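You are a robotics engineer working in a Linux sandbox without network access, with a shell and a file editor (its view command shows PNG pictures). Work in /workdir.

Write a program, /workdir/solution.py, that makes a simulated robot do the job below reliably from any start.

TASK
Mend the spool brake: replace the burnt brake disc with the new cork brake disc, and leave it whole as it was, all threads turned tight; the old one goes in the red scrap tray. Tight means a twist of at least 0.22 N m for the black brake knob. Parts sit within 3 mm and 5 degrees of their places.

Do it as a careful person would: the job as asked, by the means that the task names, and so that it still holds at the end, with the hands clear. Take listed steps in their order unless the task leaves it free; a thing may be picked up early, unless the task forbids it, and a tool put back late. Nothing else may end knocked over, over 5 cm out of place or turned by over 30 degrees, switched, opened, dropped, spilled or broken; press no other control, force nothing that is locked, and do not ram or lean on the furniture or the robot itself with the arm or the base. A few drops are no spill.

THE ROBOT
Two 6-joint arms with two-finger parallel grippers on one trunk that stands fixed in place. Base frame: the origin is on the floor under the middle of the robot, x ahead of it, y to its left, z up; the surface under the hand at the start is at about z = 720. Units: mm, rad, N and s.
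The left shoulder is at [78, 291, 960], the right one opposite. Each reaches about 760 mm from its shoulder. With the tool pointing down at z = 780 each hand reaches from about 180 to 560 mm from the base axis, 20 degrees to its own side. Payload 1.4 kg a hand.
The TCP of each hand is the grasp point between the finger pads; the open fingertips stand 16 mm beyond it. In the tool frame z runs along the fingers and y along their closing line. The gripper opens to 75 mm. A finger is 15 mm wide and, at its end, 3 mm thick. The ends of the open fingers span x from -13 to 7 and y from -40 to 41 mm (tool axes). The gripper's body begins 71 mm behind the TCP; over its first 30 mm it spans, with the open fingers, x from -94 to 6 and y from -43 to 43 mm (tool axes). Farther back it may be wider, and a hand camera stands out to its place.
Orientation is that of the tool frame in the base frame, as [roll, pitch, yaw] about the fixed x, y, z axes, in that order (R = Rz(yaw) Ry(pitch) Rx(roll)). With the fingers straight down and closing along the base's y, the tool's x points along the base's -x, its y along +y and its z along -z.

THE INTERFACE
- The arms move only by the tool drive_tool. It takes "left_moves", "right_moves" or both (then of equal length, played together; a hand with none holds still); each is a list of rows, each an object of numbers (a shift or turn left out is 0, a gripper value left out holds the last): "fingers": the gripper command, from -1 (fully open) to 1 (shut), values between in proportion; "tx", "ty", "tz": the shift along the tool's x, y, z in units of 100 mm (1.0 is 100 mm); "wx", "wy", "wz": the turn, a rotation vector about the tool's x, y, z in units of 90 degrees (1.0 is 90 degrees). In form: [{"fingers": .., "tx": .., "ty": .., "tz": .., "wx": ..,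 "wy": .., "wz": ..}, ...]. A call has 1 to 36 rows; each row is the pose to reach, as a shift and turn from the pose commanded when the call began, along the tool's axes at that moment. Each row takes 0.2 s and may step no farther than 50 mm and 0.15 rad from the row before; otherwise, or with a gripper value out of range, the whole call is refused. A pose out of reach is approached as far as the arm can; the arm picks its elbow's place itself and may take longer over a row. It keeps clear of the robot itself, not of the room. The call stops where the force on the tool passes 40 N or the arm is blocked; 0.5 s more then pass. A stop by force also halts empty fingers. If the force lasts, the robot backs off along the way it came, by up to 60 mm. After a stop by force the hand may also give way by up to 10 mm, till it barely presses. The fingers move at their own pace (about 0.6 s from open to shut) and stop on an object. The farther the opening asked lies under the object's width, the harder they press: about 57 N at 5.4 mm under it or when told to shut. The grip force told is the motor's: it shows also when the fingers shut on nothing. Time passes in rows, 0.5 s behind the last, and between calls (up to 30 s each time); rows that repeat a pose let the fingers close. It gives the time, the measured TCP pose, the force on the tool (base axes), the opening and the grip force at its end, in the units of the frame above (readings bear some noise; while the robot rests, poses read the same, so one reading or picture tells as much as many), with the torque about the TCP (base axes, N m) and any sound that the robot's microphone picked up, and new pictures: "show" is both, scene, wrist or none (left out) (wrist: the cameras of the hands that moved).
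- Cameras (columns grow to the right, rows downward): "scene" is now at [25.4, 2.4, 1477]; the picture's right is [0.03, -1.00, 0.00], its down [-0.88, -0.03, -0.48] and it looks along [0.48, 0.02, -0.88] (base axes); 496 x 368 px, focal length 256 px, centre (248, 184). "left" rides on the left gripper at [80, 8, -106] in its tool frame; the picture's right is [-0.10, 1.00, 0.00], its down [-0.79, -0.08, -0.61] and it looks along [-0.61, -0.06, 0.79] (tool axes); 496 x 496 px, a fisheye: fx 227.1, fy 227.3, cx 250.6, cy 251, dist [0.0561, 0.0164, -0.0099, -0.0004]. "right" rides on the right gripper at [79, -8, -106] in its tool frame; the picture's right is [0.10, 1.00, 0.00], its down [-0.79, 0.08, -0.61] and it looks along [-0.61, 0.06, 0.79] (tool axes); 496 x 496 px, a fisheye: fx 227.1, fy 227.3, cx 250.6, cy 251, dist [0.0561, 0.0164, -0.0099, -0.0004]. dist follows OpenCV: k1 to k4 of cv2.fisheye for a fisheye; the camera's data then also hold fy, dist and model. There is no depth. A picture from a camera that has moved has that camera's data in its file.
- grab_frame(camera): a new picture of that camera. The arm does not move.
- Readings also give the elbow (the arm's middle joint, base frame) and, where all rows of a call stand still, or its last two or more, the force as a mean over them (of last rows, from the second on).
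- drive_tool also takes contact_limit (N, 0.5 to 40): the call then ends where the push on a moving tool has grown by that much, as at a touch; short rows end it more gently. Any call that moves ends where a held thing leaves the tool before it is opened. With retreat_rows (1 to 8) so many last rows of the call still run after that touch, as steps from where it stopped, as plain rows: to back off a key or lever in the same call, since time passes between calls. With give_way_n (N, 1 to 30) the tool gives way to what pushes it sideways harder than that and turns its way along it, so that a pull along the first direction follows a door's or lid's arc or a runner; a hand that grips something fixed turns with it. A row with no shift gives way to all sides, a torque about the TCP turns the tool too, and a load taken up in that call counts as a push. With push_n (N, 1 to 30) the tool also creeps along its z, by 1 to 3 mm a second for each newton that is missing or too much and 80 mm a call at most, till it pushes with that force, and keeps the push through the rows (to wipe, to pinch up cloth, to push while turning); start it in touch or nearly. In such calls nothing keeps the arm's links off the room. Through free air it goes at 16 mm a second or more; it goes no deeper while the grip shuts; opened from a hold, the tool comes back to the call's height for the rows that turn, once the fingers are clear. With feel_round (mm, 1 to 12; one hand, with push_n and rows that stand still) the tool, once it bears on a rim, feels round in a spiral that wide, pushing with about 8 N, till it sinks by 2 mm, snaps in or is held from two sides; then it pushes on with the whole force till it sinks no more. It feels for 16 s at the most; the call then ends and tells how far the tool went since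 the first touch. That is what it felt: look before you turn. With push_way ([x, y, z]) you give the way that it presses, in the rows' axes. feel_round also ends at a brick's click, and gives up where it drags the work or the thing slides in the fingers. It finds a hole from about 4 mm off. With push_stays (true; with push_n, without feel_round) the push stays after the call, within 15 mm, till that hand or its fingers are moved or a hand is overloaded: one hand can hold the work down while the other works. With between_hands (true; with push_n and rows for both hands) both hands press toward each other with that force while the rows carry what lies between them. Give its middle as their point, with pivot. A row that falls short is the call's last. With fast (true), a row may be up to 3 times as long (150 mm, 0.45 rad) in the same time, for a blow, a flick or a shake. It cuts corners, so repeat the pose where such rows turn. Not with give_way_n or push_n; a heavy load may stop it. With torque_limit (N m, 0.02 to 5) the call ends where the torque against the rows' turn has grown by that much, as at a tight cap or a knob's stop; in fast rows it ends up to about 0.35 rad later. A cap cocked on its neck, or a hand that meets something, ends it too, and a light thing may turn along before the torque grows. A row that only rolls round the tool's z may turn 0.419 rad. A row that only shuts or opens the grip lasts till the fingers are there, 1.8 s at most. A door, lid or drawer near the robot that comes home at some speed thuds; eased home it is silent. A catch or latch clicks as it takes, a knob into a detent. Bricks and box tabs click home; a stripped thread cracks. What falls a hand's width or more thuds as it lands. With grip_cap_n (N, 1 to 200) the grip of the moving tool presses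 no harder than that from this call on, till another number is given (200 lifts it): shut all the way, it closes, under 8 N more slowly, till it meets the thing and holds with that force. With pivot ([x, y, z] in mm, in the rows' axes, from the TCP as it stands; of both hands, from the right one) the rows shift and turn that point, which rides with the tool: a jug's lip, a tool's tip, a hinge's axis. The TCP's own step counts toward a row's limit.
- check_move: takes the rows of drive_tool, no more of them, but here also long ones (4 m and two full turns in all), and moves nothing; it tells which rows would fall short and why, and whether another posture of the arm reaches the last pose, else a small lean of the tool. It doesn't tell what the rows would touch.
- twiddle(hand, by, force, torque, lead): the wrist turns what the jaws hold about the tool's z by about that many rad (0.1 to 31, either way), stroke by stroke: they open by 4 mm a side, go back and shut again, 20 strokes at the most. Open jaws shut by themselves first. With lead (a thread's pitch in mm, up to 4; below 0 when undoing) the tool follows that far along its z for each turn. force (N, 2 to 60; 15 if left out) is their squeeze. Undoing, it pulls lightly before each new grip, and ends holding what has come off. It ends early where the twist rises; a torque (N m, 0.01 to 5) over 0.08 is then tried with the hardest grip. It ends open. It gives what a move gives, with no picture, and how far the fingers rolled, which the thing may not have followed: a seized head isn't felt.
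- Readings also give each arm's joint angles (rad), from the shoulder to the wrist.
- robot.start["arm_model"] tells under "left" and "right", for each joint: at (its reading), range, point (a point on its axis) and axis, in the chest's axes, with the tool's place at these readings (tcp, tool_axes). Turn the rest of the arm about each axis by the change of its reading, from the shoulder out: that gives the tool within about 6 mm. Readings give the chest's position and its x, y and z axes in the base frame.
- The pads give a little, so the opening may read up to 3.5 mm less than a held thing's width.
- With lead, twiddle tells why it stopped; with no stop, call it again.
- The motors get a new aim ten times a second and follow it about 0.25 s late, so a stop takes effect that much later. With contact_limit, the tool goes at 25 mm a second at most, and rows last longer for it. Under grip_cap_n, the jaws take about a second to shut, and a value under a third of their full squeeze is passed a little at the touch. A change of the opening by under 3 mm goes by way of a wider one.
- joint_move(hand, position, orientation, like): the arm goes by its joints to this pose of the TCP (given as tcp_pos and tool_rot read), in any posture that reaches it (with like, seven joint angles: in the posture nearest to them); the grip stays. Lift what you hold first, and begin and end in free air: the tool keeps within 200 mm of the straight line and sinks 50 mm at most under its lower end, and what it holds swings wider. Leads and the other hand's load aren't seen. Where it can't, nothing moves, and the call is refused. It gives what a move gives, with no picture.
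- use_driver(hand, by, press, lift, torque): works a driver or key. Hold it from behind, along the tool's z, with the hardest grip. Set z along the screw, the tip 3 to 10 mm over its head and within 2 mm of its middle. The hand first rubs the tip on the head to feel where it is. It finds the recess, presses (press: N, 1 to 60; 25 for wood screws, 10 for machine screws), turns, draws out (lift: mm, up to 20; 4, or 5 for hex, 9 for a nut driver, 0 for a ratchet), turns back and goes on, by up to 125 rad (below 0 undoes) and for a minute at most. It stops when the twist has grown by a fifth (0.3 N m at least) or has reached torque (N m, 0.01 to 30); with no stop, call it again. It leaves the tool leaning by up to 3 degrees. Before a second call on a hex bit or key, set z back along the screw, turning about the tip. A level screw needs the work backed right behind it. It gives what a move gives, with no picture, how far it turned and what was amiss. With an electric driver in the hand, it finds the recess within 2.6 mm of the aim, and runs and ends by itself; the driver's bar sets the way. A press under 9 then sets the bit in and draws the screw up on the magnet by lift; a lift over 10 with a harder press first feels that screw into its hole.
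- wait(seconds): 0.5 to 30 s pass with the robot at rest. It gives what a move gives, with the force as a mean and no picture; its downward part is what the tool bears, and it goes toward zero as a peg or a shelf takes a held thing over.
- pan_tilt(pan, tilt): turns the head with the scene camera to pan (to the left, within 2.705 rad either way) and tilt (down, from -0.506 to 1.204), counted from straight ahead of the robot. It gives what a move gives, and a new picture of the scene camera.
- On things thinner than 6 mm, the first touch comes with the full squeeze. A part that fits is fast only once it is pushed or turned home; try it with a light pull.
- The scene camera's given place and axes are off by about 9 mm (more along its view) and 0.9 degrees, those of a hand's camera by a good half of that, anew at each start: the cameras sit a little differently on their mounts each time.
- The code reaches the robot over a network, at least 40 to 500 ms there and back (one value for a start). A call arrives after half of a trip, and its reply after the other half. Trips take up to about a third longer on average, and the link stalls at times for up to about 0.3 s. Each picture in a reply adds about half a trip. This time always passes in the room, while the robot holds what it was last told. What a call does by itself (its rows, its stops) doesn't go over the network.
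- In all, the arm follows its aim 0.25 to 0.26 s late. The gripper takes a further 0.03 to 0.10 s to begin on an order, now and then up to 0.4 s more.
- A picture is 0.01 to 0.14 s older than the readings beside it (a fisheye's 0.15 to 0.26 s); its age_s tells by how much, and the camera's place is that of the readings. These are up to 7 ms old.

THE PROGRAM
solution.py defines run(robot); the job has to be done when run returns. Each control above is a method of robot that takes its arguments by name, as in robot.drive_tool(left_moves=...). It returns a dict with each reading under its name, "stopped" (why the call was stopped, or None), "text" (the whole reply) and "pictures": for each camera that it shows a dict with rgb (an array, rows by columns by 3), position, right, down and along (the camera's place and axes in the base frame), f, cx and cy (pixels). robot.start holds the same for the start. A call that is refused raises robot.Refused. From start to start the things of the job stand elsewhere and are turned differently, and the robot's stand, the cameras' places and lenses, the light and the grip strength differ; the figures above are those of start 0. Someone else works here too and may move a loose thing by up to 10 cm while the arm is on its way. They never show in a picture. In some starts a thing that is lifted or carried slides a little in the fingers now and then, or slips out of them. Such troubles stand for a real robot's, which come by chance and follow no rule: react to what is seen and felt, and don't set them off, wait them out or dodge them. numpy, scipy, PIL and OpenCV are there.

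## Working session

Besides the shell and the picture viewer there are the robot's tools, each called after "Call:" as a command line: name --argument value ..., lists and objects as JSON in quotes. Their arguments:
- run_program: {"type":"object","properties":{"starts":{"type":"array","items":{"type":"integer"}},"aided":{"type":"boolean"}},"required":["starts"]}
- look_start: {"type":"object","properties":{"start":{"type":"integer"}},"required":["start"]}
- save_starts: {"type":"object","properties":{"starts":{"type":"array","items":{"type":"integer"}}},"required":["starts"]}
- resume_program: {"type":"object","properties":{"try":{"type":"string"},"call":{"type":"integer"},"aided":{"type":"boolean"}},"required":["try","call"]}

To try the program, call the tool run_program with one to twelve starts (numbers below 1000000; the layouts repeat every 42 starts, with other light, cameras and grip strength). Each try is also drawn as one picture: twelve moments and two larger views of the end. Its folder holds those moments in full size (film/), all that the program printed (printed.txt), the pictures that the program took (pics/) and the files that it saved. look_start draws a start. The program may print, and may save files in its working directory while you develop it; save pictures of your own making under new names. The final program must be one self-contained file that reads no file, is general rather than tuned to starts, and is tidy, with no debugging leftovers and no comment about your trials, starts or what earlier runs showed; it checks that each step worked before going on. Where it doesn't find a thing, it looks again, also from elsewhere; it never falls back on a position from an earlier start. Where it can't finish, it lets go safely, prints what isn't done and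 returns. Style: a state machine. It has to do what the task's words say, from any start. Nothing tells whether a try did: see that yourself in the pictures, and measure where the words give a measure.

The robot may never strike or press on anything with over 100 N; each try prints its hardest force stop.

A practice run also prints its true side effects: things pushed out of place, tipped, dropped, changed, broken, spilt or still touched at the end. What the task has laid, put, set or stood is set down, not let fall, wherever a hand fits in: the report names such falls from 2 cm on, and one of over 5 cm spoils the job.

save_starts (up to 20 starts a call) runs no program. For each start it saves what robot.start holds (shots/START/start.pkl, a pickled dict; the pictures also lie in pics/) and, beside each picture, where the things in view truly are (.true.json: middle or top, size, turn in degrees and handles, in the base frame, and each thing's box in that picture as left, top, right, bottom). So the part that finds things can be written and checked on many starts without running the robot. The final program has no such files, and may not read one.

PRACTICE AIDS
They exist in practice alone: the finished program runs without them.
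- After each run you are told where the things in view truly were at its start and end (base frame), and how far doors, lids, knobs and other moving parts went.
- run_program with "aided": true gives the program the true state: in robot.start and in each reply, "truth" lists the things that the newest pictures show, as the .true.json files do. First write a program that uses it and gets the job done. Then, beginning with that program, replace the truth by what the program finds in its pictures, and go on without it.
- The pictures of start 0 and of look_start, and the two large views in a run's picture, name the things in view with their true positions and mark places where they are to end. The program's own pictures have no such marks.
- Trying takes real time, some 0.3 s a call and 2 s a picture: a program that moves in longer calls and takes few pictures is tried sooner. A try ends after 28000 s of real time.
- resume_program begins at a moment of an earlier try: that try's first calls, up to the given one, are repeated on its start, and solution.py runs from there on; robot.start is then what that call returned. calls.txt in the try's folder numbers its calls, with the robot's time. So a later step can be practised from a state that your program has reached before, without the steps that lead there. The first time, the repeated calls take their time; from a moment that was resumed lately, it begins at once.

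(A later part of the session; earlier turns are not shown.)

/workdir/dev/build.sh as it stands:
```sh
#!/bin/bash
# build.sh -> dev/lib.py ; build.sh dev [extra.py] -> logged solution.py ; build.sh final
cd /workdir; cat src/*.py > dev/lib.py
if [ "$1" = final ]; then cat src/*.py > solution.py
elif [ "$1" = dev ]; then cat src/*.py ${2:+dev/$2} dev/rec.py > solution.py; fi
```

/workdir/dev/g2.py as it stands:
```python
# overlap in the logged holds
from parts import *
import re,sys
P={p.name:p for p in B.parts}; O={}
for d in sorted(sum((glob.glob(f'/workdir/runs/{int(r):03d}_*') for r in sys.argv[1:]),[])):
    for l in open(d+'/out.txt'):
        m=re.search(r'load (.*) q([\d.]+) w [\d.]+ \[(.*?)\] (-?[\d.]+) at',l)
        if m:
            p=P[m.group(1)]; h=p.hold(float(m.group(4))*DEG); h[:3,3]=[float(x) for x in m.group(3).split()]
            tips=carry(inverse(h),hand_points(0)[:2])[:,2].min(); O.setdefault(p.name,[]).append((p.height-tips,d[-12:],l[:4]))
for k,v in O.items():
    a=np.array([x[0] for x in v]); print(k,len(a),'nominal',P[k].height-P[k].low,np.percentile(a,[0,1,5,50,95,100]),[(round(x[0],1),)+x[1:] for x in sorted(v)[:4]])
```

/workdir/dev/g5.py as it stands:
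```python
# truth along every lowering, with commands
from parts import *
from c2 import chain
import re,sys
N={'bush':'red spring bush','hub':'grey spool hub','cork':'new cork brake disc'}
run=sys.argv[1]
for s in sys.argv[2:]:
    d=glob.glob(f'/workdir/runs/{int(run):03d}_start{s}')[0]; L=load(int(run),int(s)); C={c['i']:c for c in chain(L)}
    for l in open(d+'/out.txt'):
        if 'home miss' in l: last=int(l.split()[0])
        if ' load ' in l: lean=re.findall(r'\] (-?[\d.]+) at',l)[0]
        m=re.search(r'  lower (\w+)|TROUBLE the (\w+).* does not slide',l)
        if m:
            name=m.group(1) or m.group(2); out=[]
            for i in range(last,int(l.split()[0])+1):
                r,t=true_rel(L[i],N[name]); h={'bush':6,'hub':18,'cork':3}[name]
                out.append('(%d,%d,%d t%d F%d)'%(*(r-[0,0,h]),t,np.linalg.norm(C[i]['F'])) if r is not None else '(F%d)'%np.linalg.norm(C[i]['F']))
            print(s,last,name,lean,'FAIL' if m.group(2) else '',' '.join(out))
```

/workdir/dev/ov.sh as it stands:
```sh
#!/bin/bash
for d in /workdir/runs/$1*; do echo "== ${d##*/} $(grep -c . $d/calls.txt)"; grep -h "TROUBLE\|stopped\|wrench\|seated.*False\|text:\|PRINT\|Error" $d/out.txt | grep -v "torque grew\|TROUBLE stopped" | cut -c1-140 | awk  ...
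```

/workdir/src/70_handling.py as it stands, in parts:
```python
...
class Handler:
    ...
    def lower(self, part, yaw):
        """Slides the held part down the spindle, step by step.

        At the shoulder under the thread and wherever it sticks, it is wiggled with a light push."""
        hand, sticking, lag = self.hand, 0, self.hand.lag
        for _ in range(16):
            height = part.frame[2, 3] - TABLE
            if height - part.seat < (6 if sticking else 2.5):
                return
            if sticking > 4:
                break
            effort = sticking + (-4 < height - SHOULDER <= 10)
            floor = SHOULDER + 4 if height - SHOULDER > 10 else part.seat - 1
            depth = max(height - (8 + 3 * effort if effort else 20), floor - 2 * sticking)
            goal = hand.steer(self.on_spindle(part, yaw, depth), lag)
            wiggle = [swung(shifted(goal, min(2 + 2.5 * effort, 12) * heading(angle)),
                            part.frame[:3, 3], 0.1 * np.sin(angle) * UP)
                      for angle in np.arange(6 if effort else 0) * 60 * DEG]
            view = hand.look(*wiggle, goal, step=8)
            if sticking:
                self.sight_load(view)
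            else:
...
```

Call:
run_program --starts '[134,127,128,138,139,140,141,142,143,121,123,1035]' --aided true

```text
start 134: the program ran to its end; ended at 769 s after 250 calls; force stops 0; side effects: none; picture: runs/026_start134/film.png
truly, at the start (base frame, mm): orange spindle stand middle [522.0, 24.0, 761.0], turned -72.0 degrees; new cork brake disc middle [400.0, 268.0, 745.0], turned -92.0 degrees; grey spool hub middle [522.0, 24.0, 762.0], turned -72.0 degrees; red spring bush middle [522.0, 24.0, 786.0], turned -72.0 degrees; black brake knob middle [522.0, 24.0, 804.0], turned -72.0 degrees; brake scrap top [398.0, -220.0, 724.0], turned -108.0 degrees; red scrap tray middle [398.0, -220.0, 735.0], turned -108.0 degrees; peg board middle [424.0, 224.0, 735.0], turned -92.0 degrees; blue work t-shirt middle [483.0, -442.0, 768.0]; grey laundry tray middle [460.0, -450.0, 750.0], turned 180.0 degrees
truly, at the end (base frame, mm): orange spindle stand middle [522.0, 24.0, 761.0], turned -73.0 degrees; grey spool hub middle [522.0, 24.0, 762.0], turned -78.0 degrees; red spring bush middle [522.0, 24.0, 786.0], turned -71.0 degrees; black brake knob middle [522.0, 24.0, 804.0], turned -17.0 degrees; burnt brake disc middle [407.0, -219.0, 727.0], turned -81.0 degrees; brake scrap top [404.0, -228.0, 724.0], turned -108.0 degrees; blue work t-shirt middle [483.0, -442.0, 768.0]; grey laundry tray middle [460.0, -450.0, 750.0], turned 180.0 degrees; folded blue t-shirt middle [476.0, 518.0, 749.0], turned -89.0 degrees; folded blue t-shirt middle [482.0, 522.0, 729.0], turned -91.0 degrees; red scrap tray middle [404.0, -228.0, 735.0], turned -108.0 degrees; peg board middle [424.0, 224.0, 735.0], turned -92.0 degrees

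start 127: the program ran to its end; ended at 797 s after 238 calls; force stops 0; side effects: none; picture: runs/026_start127/film.png
truly, at the start (base frame, mm): orange spindle stand middle [416.0, -15.0, 761.0], turned -98.0 degrees; new cork brake disc middle [432.0, 216.0, 745.0], turned -91.0 degrees; grey spool hub middle [416.0, -15.0, 762.0], turned -98.0 degrees; red spring bush middle [416.0, -15.0, 786.0], turned -98.0 degrees; black brake knob middle [416.0, -15.0, 804.0], turned -98.0 degrees; brake scrap top [421.0, -221.0, 724.0], turned -97.0 degrees; red scrap tray middle [421.0, -221.0, 735.0], turned -97.0 degrees; peg board middle [456.0, 172.0, 735.0], turned -91.0 degrees; blue work t-shirt middle [482.0, -442.0, 768.0]; grey laundry tray middle [460.0, -450.0, 750.0], turned 180.0 degrees
truly, at the end (base frame, mm): orange spindle stand middle [416.0, -15.0, 761.0], turned -98.0 degrees; grey spool hub middle [416.0, -15.0, 762.0], turned -96.0 degrees; red spring bush middle [416.0, -15.0, 786.0], turned -96.0 degrees; black brake knob middle [416.0, -15.0, 804.0], turned -42.0 degrees; burnt brake disc middle [423.0, -228.0, 727.0], turned -124.0 degrees; brake scrap top [424.0, -230.0, 724.0], turned -97.0 degrees; blue work t-shirt middle [482.0, -442.0, 768.0]; grey laundry tray middle [460.0, -450.0, 750.0], turned 180.0 degrees; folded blue t-shirt middle [477.0, 518.0, 749.0], turned -89.0 degrees; folded blue t-shirt middle [482.0, 522.0, 729.0], turned -91.0 degrees; red scrap tray middle [424.0, -230.0, 735.0], turned -97.0 degrees

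start 128: the program ran to its end; ended at 774 s after 231 calls; force stops 0; side effects: none; picture: runs/026_start128/film.png
truly, at the start (base frame, mm): orange spindle stand middle [418.0, -90.0, 761.0], turned -85.0 degrees; new cork brake disc middle [434.0, 151.0, 745.0], turned -91.0 degrees; grey spool hub middle [418.0, -90.0, 762.0], turned -85.0 degrees; red spring bush middle [418.0, -90.0, 786.0], turned -85.0 degrees; black brake knob middle [418.0, -90.0, 804.0], turned -85.0 degrees; brake scrap top [473.0, -280.0, 724.0], turned -58.0 degrees; peg board middle [458.0, 107.0, 735.0], turned -91.0 degrees; red scrap tray middle [473.0, -280.0, 735.0], turned -58.0 degrees; folded blue t-shirt middle [477.0, 418.0, 749.0], turned -89.0 degrees; folded blue t-shirt middle [482.0, 422.0, 729.0], turned -91.0 degrees
truly, at the end (base frame, mm): orange spindle stand middle [418.0, -90.0, 761.0], turned -85.0 degrees; new cork brake disc middle [418.0, -90.0, 741.0], turned -118.0 degrees; grey spool hub middle [418.0, -90.0, 762.0], turned -81.0 degrees; red spring bush middle [417.0, -90.0, 786.0], turned -84.0 degrees; black brake knob middle [418.0, -90.0, 804.0], turned -53.0 degrees; burnt brake disc middle [472.0, -279.0, 727.0], turned -124.0 degrees; brake scrap top [473.0, -281.0, 724.0], turned -58.0 degrees; blue work t-shirt middle [482.0, -542.0, 768.0]; grey laundry tray middle [460.0, -550.0, 750.0], turned 180.0 degrees; folded blue t-shirt middle [477.0, 418.0, 749.0], turned -89.0 degrees; folded blue t-shirt middle [482.0, 422.0, 729.0], turned -91.0 degrees; red scrap tray middle [473.0, -281.0, 735.0], turned -58.0 degrees

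start 138: the program ran to its end; ended at 727 s after 228 calls; force stops 0; side effects: none; picture: runs/026_start138/film.png
truly, at the start (base frame, mm): orange spindle stand middle [419.0, 199.0, 761.0], turned -9.0 degrees; new cork brake disc middle [209.0, 398.0, 745.0], turned -42.0 degrees; grey spool hub middle [419.0, 199.0, 762.0], turned -9.0 degrees; red spring bush middle [419.0, 199.0, 786.0], turned -9.0 degrees; black brake knob middle [419.0, 199.0, 804.0], turned -9.0 degrees; brake scrap top [615.0, 88.0, 724.0], turned -33.0 degrees; peg board middle [257.0, 388.0, 735.0], turned -42.0 degrees; folded blue t-shirt middle [77.0, 597.0, 749.0], turned -44.0 degrees; folded blue t-shirt middle [78.0, 604.0, 729.0], turned -46.0 degrees; spool brake leaflet middle [672.0, 445.0, 853.0], turned -52.0 degrees; red scrap tray middle [615.0, 88.0, 735.0], turned -33.0 degrees
truly, at the end (base frame, mm): orange spindle stand middle [419.0, 199.0, 761.0], turned -9.0 degrees; grey spool hub middle [419.0, 199.0, 762.0], turned -9.0 degrees; red spring bush middle [419.0, 199.0, 786.0], turned -9.0 degrees; black brake knob middle [419.0, 199.0, 804.0], turned 53.0 degrees; burnt brake disc middle [610.0, 92.0, 727.0], turned -13.0 degrees; brake scrap top [616.0, 90.0, 724.0], turned -33.0 degrees; peg board middle [257.0, 388.0, 735.0], turned -42.0 degrees; folded blue t-shirt middle [77.0, 597.0, 749.0], turned -44.0 degrees; folded blue t-shirt middle [78.0, 604.0, 729.0], turned -46.0 degrees; yellow tray middle [343.0, 767.0, 735.0], turned -135.0 degrees

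start 139: the program ran to its end; ended at 723 s after 231 calls; force stops 0; side effects: none; picture: runs/026_start139/film.png
truly, at the start (base frame, mm): orange spindle stand middle [428.0, -10.0, 761.0], turned -56.0 degrees; new cork brake disc middle [374.0, 274.0, 745.0], turned -100.0 degrees; grey spool hub middle [428.0, -10.0, 762.0], turned -56.0 degrees; red spring bush middle [428.0, -10.0, 786.0], turned -56.0 degrees; black brake knob middle [428.0, -10.0, 804.0], turned -56.0 degrees; brake scrap top [478.0, -239.0, 724.0], turned -89.0 degrees; peg board middle [391.0, 228.0, 735.0], turned -100.0 degrees; red scrap tray middle [478.0, -239.0, 735.0], turned -89.0 degrees; blue work t-shirt middle [432.0, -442.0, 768.0]; grey laundry tray middle [410.0, -450.0, 750.0], turned 180.0 degrees; spool brake leaflet middle [723.0, -63.0, 853.0], turned -94.0 degrees
truly, at the end (base frame, mm): orange spindle stand middle [428.0, -10.0, 761.0], turned -57.0 degrees; grey spool hub middle [429.0, -10.0, 762.0], turned -62.0 degrees; red spring bush middle [428.0, -10.0, 786.0], turned -45.0 degrees; black brake knob middle [428.0, -10.0, 804.0], turned 10.0 degrees; burnt brake disc middle [478.0, -232.0, 727.0], turned -91.0 degrees; brake scrap top [477.0, -229.0, 724.0], turned -89.0 degrees; blue work t-shirt middle [432.0, -442.0, 768.0]; folded blue t-shirt middle [427.0, 518.0, 749.0], turned -89.0 degrees; grey laundry tray middle [410.0, -450.0, 750.0], turned 180.0 degrees; folded blue t-shirt middle [432.0, 522.0, 729.0], turned -91.0 degrees; peg board middle [391.0, 228.0, 735.0], turned -100.0 degrees; red scrap tray middle [477.0, -229.0, 735.0], turned -89.0 degrees

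start 140: the program ran to its end; ended at 714 s after 229 calls; force stops 0; side effects: none; picture: runs/026_start140/film.png
truly, at the start (base frame, mm): orange spindle stand middle [365.0, -142.0, 761.0], turned -95.0 degrees; new cork brake disc middle [247.0, 111.0, 745.0], turned -89.0 degrees; grey spool hub middle [365.0, -142.0, 762.0], turned -95.0 degrees; red spring bush middle [365.0, -142.0, 786.0], turned -95.0 degrees; black brake knob middle [365.0, -142.0, 804.0], turned -95.0 degrees; brake scrap top [251.0, -333.0, 724.0], turned -97.0 degrees; peg board middle [273.0, 69.0, 735.0], turned -89.0 degrees; red scrap tray middle [251.0, -333.0, 735.0], turned -97.0 degrees; spool brake leaflet middle [623.0, -122.0, 853.0], turned -98.0 degrees; blue work t-shirt middle [332.0, -592.0, 768.0]; grey laundry tray middle [310.0, -600.0, 750.0], turned 180.0 degrees; folded blue t-shirt middle [327.0, 368.0, 749.0], turned -89.0 degrees; folded blue t-shirt middle [332.0, 372.0, 729.0], turned -91.0 degrees
truly, at the end (base frame, mm): orange spindle stand middle [365.0, -143.0, 761.0], turned -95.0 degrees; new cork brake disc middle [365.0, -143.0, 741.0], turned -153.0 degrees; grey spool hub middle [365.0, -143.0, 762.0], turned -96.0 degrees; red spring bush middle [365.0, -143.0, 786.0], turned -96.0 degrees; black brake knob middle [365.0, -143.0, 804.0], turned -45.0 degrees; burnt brake disc middle [246.0, -334.0, 727.0], turned 170.0 degrees; brake scrap top [245.0, -335.0, 724.0], turned -97.0 degrees; blue work t-shirt middle [332.0, -592.0, 768.0]; folded blue t-shirt middle [327.0, 368.0, 749.0], turned -89.0 degrees; grey laundry tray middle [310.0, -600.0, 750.0], turned 180.0 degrees; folded blue t-shirt middle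 [332.0, 372.0, 729.0], turned -91.0 degrees; red scrap tray middle [245.0, -335.0, 735.0], turned -97.0 degrees; red towel middle [598.0, -632.0, 735.0]

start 141: the program ran to its end; ended at 710 s after 232 calls; force stops 0; side effects: none; picture: runs/026_start141/film.png
truly, at the start (base frame, mm): orange spindle stand middle [452.0, 207.0, 761.0], turned -44.0 degrees; new cork brake disc middle [214.0, 393.0, 745.0], turned -42.0 degrees; grey spool hub middle [452.0, 207.0, 762.0], turned -44.0 degrees; red spring bush middle [452.0, 207.0, 786.0], turned -44.0 degrees; black brake knob middle [452.0, 207.0, 804.0], turned -44.0 degrees; brake scrap top [603.0, 75.0, 724.0], turned -62.0 degrees; peg board middle [262.0, 383.0, 735.0], turned -42.0 degrees; red scrap tray middle [603.0, 75.0, 735.0], turned -62.0 degrees
truly, at the end (base frame, mm): orange spindle stand middle [452.0, 207.0, 761.0], turned -44.0 degrees; grey spool hub middle [452.0, 207.0, 762.0], turned -43.0 degrees; red spring bush middle [452.0, 207.0, 786.0], turned -45.0 degrees; black brake knob middle [452.0, 207.0, 804.0], turned 7.0 degrees; burnt brake disc middle [599.0, 75.0, 727.0], turned -53.0 degrees; brake scrap top [603.0, 75.0, 724.0], turned -62.0 degrees; peg board middle [262.0, 383.0, 735.0], turned -42.0 degrees; folded blue t-shirt middle [77.0, 597.0, 749.0], turned -44.0 degrees; folded blue t-shirt middle [78.0, 604.0, 729.0], turned -46.0 degrees; yellow tray middle [343.0, 767.0, 735.0], turned -135.0 degrees

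start 142: the program ran to its end; ended at 722 s after 232 calls; force stops 0; side effects: none; picture: runs/026_start142/film.png
truly, at the start (base frame, mm): orange spindle stand middle [405.0, -87.0, 761.0], turned -115.0 degrees; new cork brake disc middle [298.0, 182.0, 745.0], turned -89.0 degrees; grey spool hub middle [405.0, -87.0, 762.0], turned -115.0 degrees; red spring bush middle [405.0, -87.0, 786.0], turned -115.0 degrees; black brake knob middle [405.0, -87.0, 804.0], turned -115.0 degrees; brake scrap top [300.0, -333.0, 724.0], turned -88.0 degrees; peg board middle [324.0, 140.0, 735.0], turned -89.0 degrees; red scrap tray middle [300.0, -333.0, 735.0], turned -88.0 degrees; blue work t-shirt middle [382.0, -542.0, 768.0]; spool brake leaflet middle [694.0, -88.0, 853.0], turned -105.0 degrees; grey laundry tray middle [360.0, -550.0, 750.0], turned 180.0 degrees; folded blue t-shirt middle [377.0, 418.0, 749.0], turned -89.0 degrees
truly, at the end (base frame, mm): orange spindle stand middle [405.0, -87.0, 761.0], turned -115.0 degrees; new cork brake disc middle [405.0, -87.0, 741.0], turned -100.0 degrees; grey spool hub middle [405.0, -87.0, 762.0], turned -114.0 degrees; red spring bush middle [405.0, -87.0, 786.0], turned -115.0 degrees; black brake knob middle [405.0, -87.0, 804.0], turned -61.0 degrees; burnt brake disc middle [305.0, -325.0, 727.0], turned -152.0 degrees; brake scrap top [302.0, -323.0, 724.0], turned -88.0 degrees; blue work t-shirt middle [382.0, -542.0, 768.0]; folded blue t-shirt middle [377.0, 418.0, 749.0], turned -89.0 degrees; grey laundry tray middle [360.0, -550.0, 750.0], turned 180.0 degrees; folded blue t-shirt middle [382.0, 422.0, 729.0], turned -91.0 degrees; red scrap tray middle [302.0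, -323.0, 735.0], turned -88.0 degrees; peg board middle [324.0, 139.0, 735.0], turned -89.0 degrees

start 143: the program ran to its end; ended at 787 s after 240 calls; force stops 0; side effects: none; picture: runs/026_start143/film.png
truly, at the start (base frame, mm): orange spindle stand middle [500.0, -134.0, 761.0], turned -112.0 degrees; new cork brake disc middle [450.0, 178.0, 745.0], turned -90.0 degrees; grey spool hub middle [500.0, -134.0, 762.0], turned -112.0 degrees; black brake knob middle [500.0, -134.0, 804.0], turned -112.0 degrees; brake scrap top [404.0, -339.0, 724.0], turned -95.0 degrees; red scrap tray middle [404.0, -339.0, 735.0], turned -95.0 degrees; peg board middle [475.0, 135.0, 735.0], turned -90.0 degrees; blue work t-shirt middle [482.0, -542.0, 768.0]; grey laundry tray middle [460.0, -550.0, 750.0], turned 180.0 degrees
truly, at the end (base frame, mm): orange spindle stand middle [500.0, -134.0, 761.0], turned -112.0 degrees; new cork brake disc middle [500.0, -135.0, 741.0], turned -143.0 degrees; grey spool hub middle [500.0, -134.0, 762.0], turned -100.0 degrees; red spring bush middle [500.0, -134.0, 786.0], turned -114.0 degrees; black brake knob middle [500.0, -134.0, 804.0], turned -58.0 degrees; burnt brake disc middle [406.0, -338.0, 727.0], turned -140.0 degrees; brake scrap top [404.0, -339.0, 724.0], turned -95.0 degrees; blue work t-shirt middle [482.0, -542.0, 768.0]; grey laundry tray middle [460.0, -550.0, 750.0], turned 180.0 degrees; folded blue t-shirt middle [477.0, 418.0, 749.0], turned -89.0 degrees; folded blue t-shirt middle [482.0, 422.0, 729.0], turned -91.0 degrees; red scrap tray middle [404.0, -339.0, 735.0], turned -95.0 degrees

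start 121: the program ran to its end; ended at 793 s after 233 calls; force stops 0; side effects: none; picture: runs/026_start121/film.png
truly, at the start (base frame, mm): orange spindle stand middle [454.0, -112.0, 761.0], turned -69.0 degrees; new cork brake disc middle [450.0, 152.0, 745.0], turned -85.0 degrees; grey spool hub middle [454.0, -112.0, 762.0], turned -69.0 degrees; black brake knob middle [454.0, -112.0, 804.0], turned -69.0 degrees; brake scrap top [474.0, -303.0, 724.0], turned -86.0 degrees; red scrap tray middle [474.0, -303.0, 735.0], turned -86.0 degrees; peg board middle [479.0, 112.0, 735.0], turned -85.0 degrees; blue work t-shirt middle [482.0, -542.0, 768.0]; grey laundry tray middle [460.0, -550.0, 750.0], turned 180.0 degrees
truly, at the end (base frame, mm): orange spindle stand middle [453.0, -112.0, 761.0], turned -69.0 degrees; new cork brake disc middle [453.0, -112.0, 741.0], turned -112.0 degrees; grey spool hub middle [453.0, -112.0, 762.0], turned -68.0 degrees; red spring bush middle [454.0, -112.0, 786.0], turned -71.0 degrees; black brake knob middle [453.0, -112.0, 804.0], turned -22.0 degrees; burnt brake disc middle [476.0, -312.0, 727.0], turned -96.0 degrees; brake scrap top [474.0, -311.0, 724.0], turned -86.0 degrees; blue work t-shirt middle [482.0, -542.0, 768.0]; grey laundry tray middle [460.0, -550.0, 750.0], turned 180.0 degrees; folded blue t-shirt middle [477.0, 418.0, 749.0], turned -89.0 degrees; folded blue t-shirt middle [482.0, 422.0, 729.0], turned -91.0 degrees; red scrap tray middle [474.0, -311.0, 735.0], turned -86.0 degrees

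start 123: the program ran to its end; ended at 784 s after 233 calls; force stops 0; side effects: none; picture: runs/026_start123/film.png
truly, at the start (base frame, mm): orange spindle stand middle [469.0, -102.0, 761.0], turned -73.0 degrees; new cork brake disc middle [460.0, 161.0, 745.0], turned -93.0 degrees; grey spool hub middle [469.0, -102.0, 762.0], turned -73.0 degrees; black brake knob middle [469.0, -102.0, 804.0], turned -73.0 degrees; brake scrap top [401.0, -286.0, 724.0], turned -91.0 degrees; red scrap tray middle [401.0, -286.0, 735.0], turned -91.0 degrees; peg board middle [483.0, 117.0, 735.0], turned -93.0 degrees; blue work t-shirt middle [482.0, -542.0, 768.0]; grey laundry tray middle [460.0, -550.0, 750.0], turned 180.0 degrees
truly, at the end (base frame, mm): orange spindle stand middle [469.0, -102.0, 761.0], turned -73.0 degrees; new cork brake disc middle [468.0, -102.0, 741.0], turned -119.0 degrees; grey spool hub middle [468.0, -102.0, 762.0], turned -73.0 degrees; red spring bush middle [468.0, -102.0, 786.0], turned -73.0 degrees; black brake knob middle [469.0, -102.0, 804.0], turned -24.0 degrees; burnt brake disc middle [400.0, -292.0, 727.0], turned -97.0 degrees; brake scrap top [402.0, -295.0, 724.0], turned -90.0 degrees; blue work t-shirt middle [482.0, -542.0, 768.0]; grey laundry tray middle [460.0, -550.0, 750.0], turned 180.0 degrees; folded blue t-shirt middle [477.0, 418.0, 749.0], turned -89.0 degrees; folded blue t-shirt middle [482.0, 422.0, 729.0], turned -91.0 degrees; red scrap tray middle [402.0, -295.0, 735.0], turned -90.0 degrees

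start 1035: the program ran to its end; ended at 833 s after 248 calls; force stops 0; side effects: none; picture: runs/026_start1035/film.png
truly, at the start (base frame, mm): orange spindle stand middle [465.0, 0.0, 761.0], turned -72.0 degrees; new cork brake disc middle [456.0, 253.0, 745.0], turned -86.0 degrees; grey spool hub middle [465.0, 0.0, 762.0], turned -72.0 degrees; red spring bush middle [465.0, 0.0, 786.0], turned -72.0 degrees; black brake knob middle [465.0, 0.0, 804.0], turned -72.0 degrees; brake scrap top [488.0, -206.0, 724.0], turned -106.0 degrees; red scrap tray middle [488.0, -206.0, 735.0], turned -106.0 degrees; peg board middle [484.0, 212.0, 735.0], turned -86.0 degrees; blue work t-shirt middle [532.0, -442.0, 768.0]; grey laundry tray middle [510.0, -450.0, 750.0], turned 180.0 degrees
truly, at the end (base frame, mm): orange spindle stand middle [465.0, 0.0, 761.0], turned -72.0 degrees; grey spool hub middle [465.0, 0.0, 762.0], turned -73.0 degrees; red spring bush middle [465.0, 0.0, 786.0], turned -73.0 degrees; black brake knob middle [465.0, 0.0, 804.0], turned -85.0 degrees; burnt brake disc middle [487.0, -202.0, 727.0], turned -96.0 degrees; brake scrap top [487.0, -200.0, 724.0], turned -106.0 degrees; blue work t-shirt middle [532.0, -442.0, 768.0]; grey laundry tray middle [510.0, -450.0, 750.0], turned 180.0 degrees; folded blue t-shirt middle [527.0, 517.0, 749.0], turned -89.0 degrees; folded blue t-shirt middle [532.0, 522.0, 729.0], turned -91.0 degrees; peg board middle [484.0, 212.0, 735.0], turned -86.0 degrees
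```

```bash
cd /workdir; dev/ov.sh 026 | grep -v wrench; cd dev; python3 g5.py 26 134 127 128 138 139 140 141 142 143 121 123 1035; python3 g2.py 26 | sed 's/np.float64//g'
```

```text
== 026_start1035 248
== 026_start121 233
== 026_start123 233
== 026_start127 238
== 026_start128 231
== 026_start134 250
 86  308    stopped: stopped in row 11 (left hand): the held thing left the tool; the commanded pose is now the measured one
== 026_start138 228
== 026_start139 231
== 026_start140 229
== 026_start141 232
== 026_start142 232
== 026_start143 240
134 122 cork 24.7  (1,-1,90 t1 F1) (-1,0,71 t1 F0) (0,-1,52 t1 F4) (0,-1,40 t1 F1) (0,-1,28 t1 F0) (0,0,24 t1 F1)
134 140 hub 24.5  (0,1,87 t1 F1) (2,-1,73 t1 F1) (0,0,56 t2 F2) (0,-1,42 t1 F0) (0,0,27 t1 F1) (1,0,27 t1 F0)
134 157 bush 29.5  (2,0,89 t0 F2) (1,-1,71 t0 F2) (0,0,62 t0 F2) (0,0,60 t0 F3)
127 112 cork 18.0  (1,1,89 t1 F1) (3,-2,78 t1 F1) (2,-2,75 t1 F1) (0,-1,60 t1 F1) (0,-1,46 t1 F1) (0,-1,30 t1 F1) (0,-1,23 t1 F1) (-1,0,21 t1 F0)
127 132 hub 25.2  (0,0,89 t0 F1) (-1,0,69 t1 F1) (-1,0,56 t1 F1) (0,0,39 t1 F1) (0,0,24 t0 F2)
127 149 bush 23.3  (0,-1,90 t0 F2) (-1,-2,71 t0 F1) (-1,0,60 t0 F2)
128 111 cork 26.4  (0,-3,90 t1 F0) (-1,-3,73 t1 F0) (0,0,60 t1 F4) (0,0,41 t1 F0) (0,0,21 t1 F0) (0,0,18 t1 F2)
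128 129 hub 25.1  (1,1,91 t0 F1) (0,1,70 t1 F0) (0,0,56 t0 F1) (0,0,38 t1 F0) (0,0,24 t1 F1)
128 143 bush 10.7  (-1,-1,90 t1 F1) (2,1,75 t1 F0) (0,0,60 t1 F1)
138 107 cork -18.1  (-1,-1,91 t4 F0) (-2,0,71 t4 F1) (0,-1,59 t5 F2) (0,-1,41 t4 F1) (0,-1,23 t4 F1) (0,-1,20 t4 F2)
138 126 hub 12.5  (0,1,88 t0 F0) (0,1,71 t0 F0) (0,-1,57 t1 F1) (0,0,40 t1 F1) (0,0,24 t1 F2)
138 140 bush 12.5  (3,0,91 t1 F1) (3,0,73 t1 F0) (0,0,60 t1 F2)
139 113 cork 24.8  (0,-2,89 t2 F2) (-1,-1,72 t1 F2) (0,0,56 t1 F1) (0,-1,42 t1 F0) (0,-1,29 t1 F1) (0,0,22 t1 F0) (0,-1,22 t1 F0)
139 130 hub 12.5  (3,1,91 t1 F0) (3,0,77 t1 F0) (0,0,64 t1 F2) (0,0,54 t1 F2) (0,0,39 t1 F0) (0,0,27 t1 F1) (0,0,27 t1 F1)
139 146 bush 12.4  (-1,-1,92 t1 F0) (0,-1,72 t1 F1) (0,0,60 t1 F3)
140 110 cork 14.5  (1,1,90 t1 F1) (3,2,73 t1 F0) (0,0,61 t1 F0) (1,0,41 t1 F1) (0,0,23 t1 F0) (0,0,18 t1 F3)
140 128 hub 12.7  (-1,1,89 t1 F1) (1,2,69 t1 F1) (0,0,58 t1 F2) (0,0,40 t1 F0) (0,0,24 t1 F3)
140 143 bush 11.9  (-1,-2,90 t0 F3) (0,1,71 t0 F0) (0,0,60 t1 F1)
141 112 cork -25.9  (0,0,86 t3 F0) (1,0,70 t3 F2) (0,-1,55 t2 F1) (0,-1,37 t3 F0) (0,-1,19 t3 F2) (0,-1,19 t3 F1)
141 130 hub 12.5  (1,-1,90 t1 F1) (1,0,71 t1 F1) (0,-1,56 t2 F2) (0,-1,39 t1 F1) (0,-1,24 t1 F1)
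141 146 bush 12.2  (-1,-1,90 t1 F0) (0,-1,72 t1 F0) (0,-1,60 t2 F1)
142 109 cork 19.2  (0,0,91 t1 F1) (0,0,73 t0 F0) (-1,0,56 t1 F0) (-1,0,42 t0 F1) (0,0,27 t0 F1) (-1,0,22 t0 F0) (-1,0,22 t0 F1)
142 129 hub 12.5  (1,0,89 t1 F0) (0,1,68 t1 F1) (0,0,56 t1 F1) (0,0,39 t1 F0) (0,0,24 t0 F2)
142 145 bush 18.3  (-2,1,89 t0 F0) (-1,0,71 t1 F1) (0,0,60 t2 F1)
143 121 cork 12.4  (1,1,91 t1 F0) (0,0,71 t1 F0) (1,-1,58 t1 F1) (0,-1,38 t1 F4) (0,-1,18 t0 F1)
143 136 hub 12.4  (2,0,91 t1 F1) (2,-1,71 t1 F0) (1,-1,57 t1 F2) (1,-1,41 t1 F0) (1,-1,24 t1 F1)
143 153 bush 17.8  (0,0,92 t1 F1) (-1,-1,71 t0 F3) (1,-1,60 t0 F2)
121 110 cork 28.8  (0,-3,90 t0 F0) (1,-4,76 t0 F0) (1,0,63 t0 F2) (1,0,48 t0 F2) (1,-1,39 t0 F1) (1,-1,28 t1 F1) (1,-1,25 t1 F1) (1,0,18 t1 F2) (1,0,20 t3 F3)
121 130 hub 12.6  (0,2,89 t1 F2) (2,3,72 t0 F1) (1,0,60 t1 F2) (0,1,43 t1 F0) (0,1,24 t1 F1)
121 144 bush 12.3  (0,0,89 t1 F1) (2,2,72 t1 F0) (1,0,60 t1 F1)
123 114 cork 34.4  (-1,-3,87 t0 F0) (-1,-3,69 t0 F5) (1,-1,68 t0 F4) (1,-1,67 t1 F5) (0,0,42 t0 F0) (0,0,29 t1 F1) (0,0,21 t1 F2) (0,0,21 t1 F1)
123 132 hub 12.6  (-1,0,90 t1 F0) (1,1,70 t1 F1) (0,-1,57 t0 F1) (0,0,40 t1 F1) (0,0,25 t1 F0)
123 146 bush 12.2  (1,0,91 t1 F0) (0,-1,70 t1 F1) (0,-1,60 t2 F1)
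1035 120 cork 12.8  (1,-1,89 t1 F1) (2,0,72 t0 F1) (0,0,55 t1 F3) (0,0,38 t0 F1) (1,0,23 t0 F1) (1,0,21 t0 F0)
1035 140 hub 35.0  (-1,-1,88 t1 F0) (-1,-1,69 t2 F0) (1,0,53 t2 F2) (0,0,39 t1 F0) (0,0,26 t1 F0) (1,0,24 t1 F2)
1035 158 bush 29.9  (-1,-1,89 t0 F1) (-1,-2,69 t0 F0) (1,0,60 t0 F1)
knob 125 nominal 17.5 [17.14 17.21 17.39 19.09 21.99 24.19] [((17.1), '026_start127', '161 '), ((17.2), '026_start127', '170 '), ((17.2), '026_start127', '163 '), ((17.2), '026_start127', '167 ')]
bush 68 nominal 8.5 [ 7.61  7.66  7.7   9.84 11.42 12.31] [((7.6), '026_start141', '144 '), ((7.7), '026_start141', '145 '), ((7.7), '026_start141', '143 '), ((7.7), '026_start140', '143 ')]
hub 76 nominal 24 [ 4.39  4.42 22.2  24.81 27.13 27.74] [((4.4), '026_start140', ' 83 '), ((4.4), '026_start140', ' 84 '), ((22.2), '026_start127', '130 '), ((22.2), '026_start127', '131 ')]
burnt disc 36 nominal 9.5 [ 8.68  8.75  8.91 10.32 12.06 15.7 ] [((8.7), '026_start141', ' 98 '), ((8.9), '026_start140', ' 96 '), ((8.9), '026_start141', ' 97 '), ((8.9), '026_start140', ' 97 ')]
cork disc 55 nominal 9.5 [ 5.78  5.78  6.38  9.74 11.22 11.42] [((5.8), '026_start143', '119 '), ((5.8), '026_start143', '121 '), ((5.9), '026_start143', '120 '), ((6.6), '026_start143', '118 ')]
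```

```bash
cd /workdir && awk '$1>=82 && $1<=100' runs/026_start134/out.txt | cut -c1-160; echo; awk '$1>=80 && $1<=89' runs/026_start140/out.txt | cut -c1-160; grep -h "seated" runs/026*/out.txt | awk '{print $4,$(NF-6),$(NF-5),$(NF-2),$(NF-1)}' | sed 's/q0.[0-9]*//;s/q1.00//' | sort | uniq -c
```

```text
 82  298   seated hub True q0.87 TRUE [0, 0, 24] t0 y-73
 82  298  route hub left lean 25.0 cost 10 veer 0 to [386.  -4.] off [-3.4 11.2  2.1] [1.5 0.2 0.3] mount True
 83  301   home miss [-3.5 -0.5 -1.3] F [ 0.4 -0.7  0.5] lag [-0.1 -0.  -5.5]
 84  304   home miss [-0.8 -0.6 -0.1] F [-0.5  0.5  0.7] lag [-0.9  0.3 -6.1]
 86  308    stopped: stopped in row 11 (left hand): the held thing left the tool; the commanded pose is now the measured one
 86  308 TROUBLE stopped in row 11 (left hand): the held thing left the tool; the commanded pose is now the measured one
 88  310 STATE search
 89  312   seated hub True q0.96 TRUE [0, 0, 24] t0 y-76
 89  312 STATE park_hub
 90  316   seated hub True q0.89 TRUE [0, 0, 24] t0 y-76
 90  316  route hub left lean 25.0 cost 10 veer 0 to [386.  -4.] off [-2.5 13.   1.7] [1.6 0.4 0.3] mount True
 91  319   home miss [-1.7  1.3 -2. ] F [ 0.1 -0.2  0.6] lag [ 0.2 -0.  -0.2]
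 94  326   home miss [ 0.5 -0.9  1.6] F [ 0.7 -0.5  0.4] lag [-0.   1.6 -1.9]
 96  330    load hub q0.70 w 48.1 [ 7.6 -0.1 28.9] 24.2 at [-4.4  3.6 90.5] TRUE [-4, 3, 89] t2 y-76
 97  333    load hub q0.98 w 48.1 [ 7.7 -0.1 28.8] 24.4 at [-139.1  -32.7   43.6] TRUE [-137, -30, 42] t1 y-89

 81  293   home miss [-1.6  0.5  0.1] F [0.  0.4 0.6] lag [-0.9 -0.4 -1.6]
 83  297    load hub q0.83 w 48.7 [ 7.3  0.3 50.7] 11.5 at [-0.2 -0.3 79.1] TRUE [-1, -1, 79] t1 y-96
 84  301    load hub q1.00 w 48.7 [ 7.3  0.3 50.7] 11.9 at [  67.7 -146.4   44.7] TRUE [66, -140, 45] t1 y-121
 88  309   let go hub TRUE [69, -141, 0] t0 y-122
 88  309    part hub q1.00 [  71.1 -147.4   -0.9] slant 0.8 TRUE [69, -141, 0] t0 y-122
 88  309 STATE scrap_burnt_disc
 89  312   seated burnt disc True q0.93 TRUE [0, 0, 18] t0 y-95
 89  312  route burnt disc right lean 7.0 cost 3 veer 0 to [ 288.9 -337.1] off [-1.8 -0.2  3.5] [0.2 2.1 1.7] mount True
     12 burnt  TRUE 18] t0
     24 bush  TRUE 60] t0
     12 cork  TRUE 18] t0
     26 hub  TRUE 24] t0
     24 knob  TRUE 72] t0
     12 knob  TRUE 80] t0
```

```bash
cd /workdir && python3 - <<'E'
p='src/70_handling.py'; s=open(p).read()
s=s.replace("if height - part.seat < (6 if sticking else 2.5):","if height - part.seat < (6 if sticking > 1 else 2.5):")
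s=s.replace("> 10 else part.seat - 1\n","> 10 else part.seat - 4\n")
open(p,'w').write(s)
E
dev/build.sh dev; sed -n '/def lower/,/def slide_on/p' src/70_handling.py
```

```text
    def lower(self, part, yaw):
        """Slides the held part down the spindle, step by step.

        At the shoulder under the thread and wherever it sticks, it is wiggled with a light push."""
        hand, sticking, lag = self.hand, 0, self.hand.lag
        for _ in range(16):
            height = part.frame[2, 3] - TABLE
            if height - part.seat < (6 if sticking > 1 else 2.5):
                return
            if sticking > 4:
                break
            effort = sticking + (-4 < height - SHOULDER <= 10)
            floor = SHOULDER + 4 if height - SHOULDER > 10 else part.seat - 4
            depth = max(height - (8 + 3 * effort if effort else 20), floor - 2 * sticking)
            goal = hand.steer(self.on_spindle(part, yaw, depth), lag)
            wiggle = [swung(shifted(goal, min(2 + 2.5 * effort, 12) * heading(angle)),
                            part.frame[:3, 3], 0.1 * np.sin(angle) * UP)
                      for angle in np.arange(6 if effort else 0) * 60 * DEG]
            view = hand.look(*wiggle, goal, step=8)
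            if sticking:
                self.sight_load(view)
            else:
                self.check_grip(part)
                part.hide(view)
            self.finds_stand(view)
            progress = (height + TABLE - part.frame[2, 3]) / (height - depth)
            sticking = sticking + 1 if progress < 0.45 else 0
            if progress > 0.8:
                lag = hand.lag
        raise Trouble(f"the {part.name} does not slide down the spindle")

    def slide_on(self, part, yaw):
```

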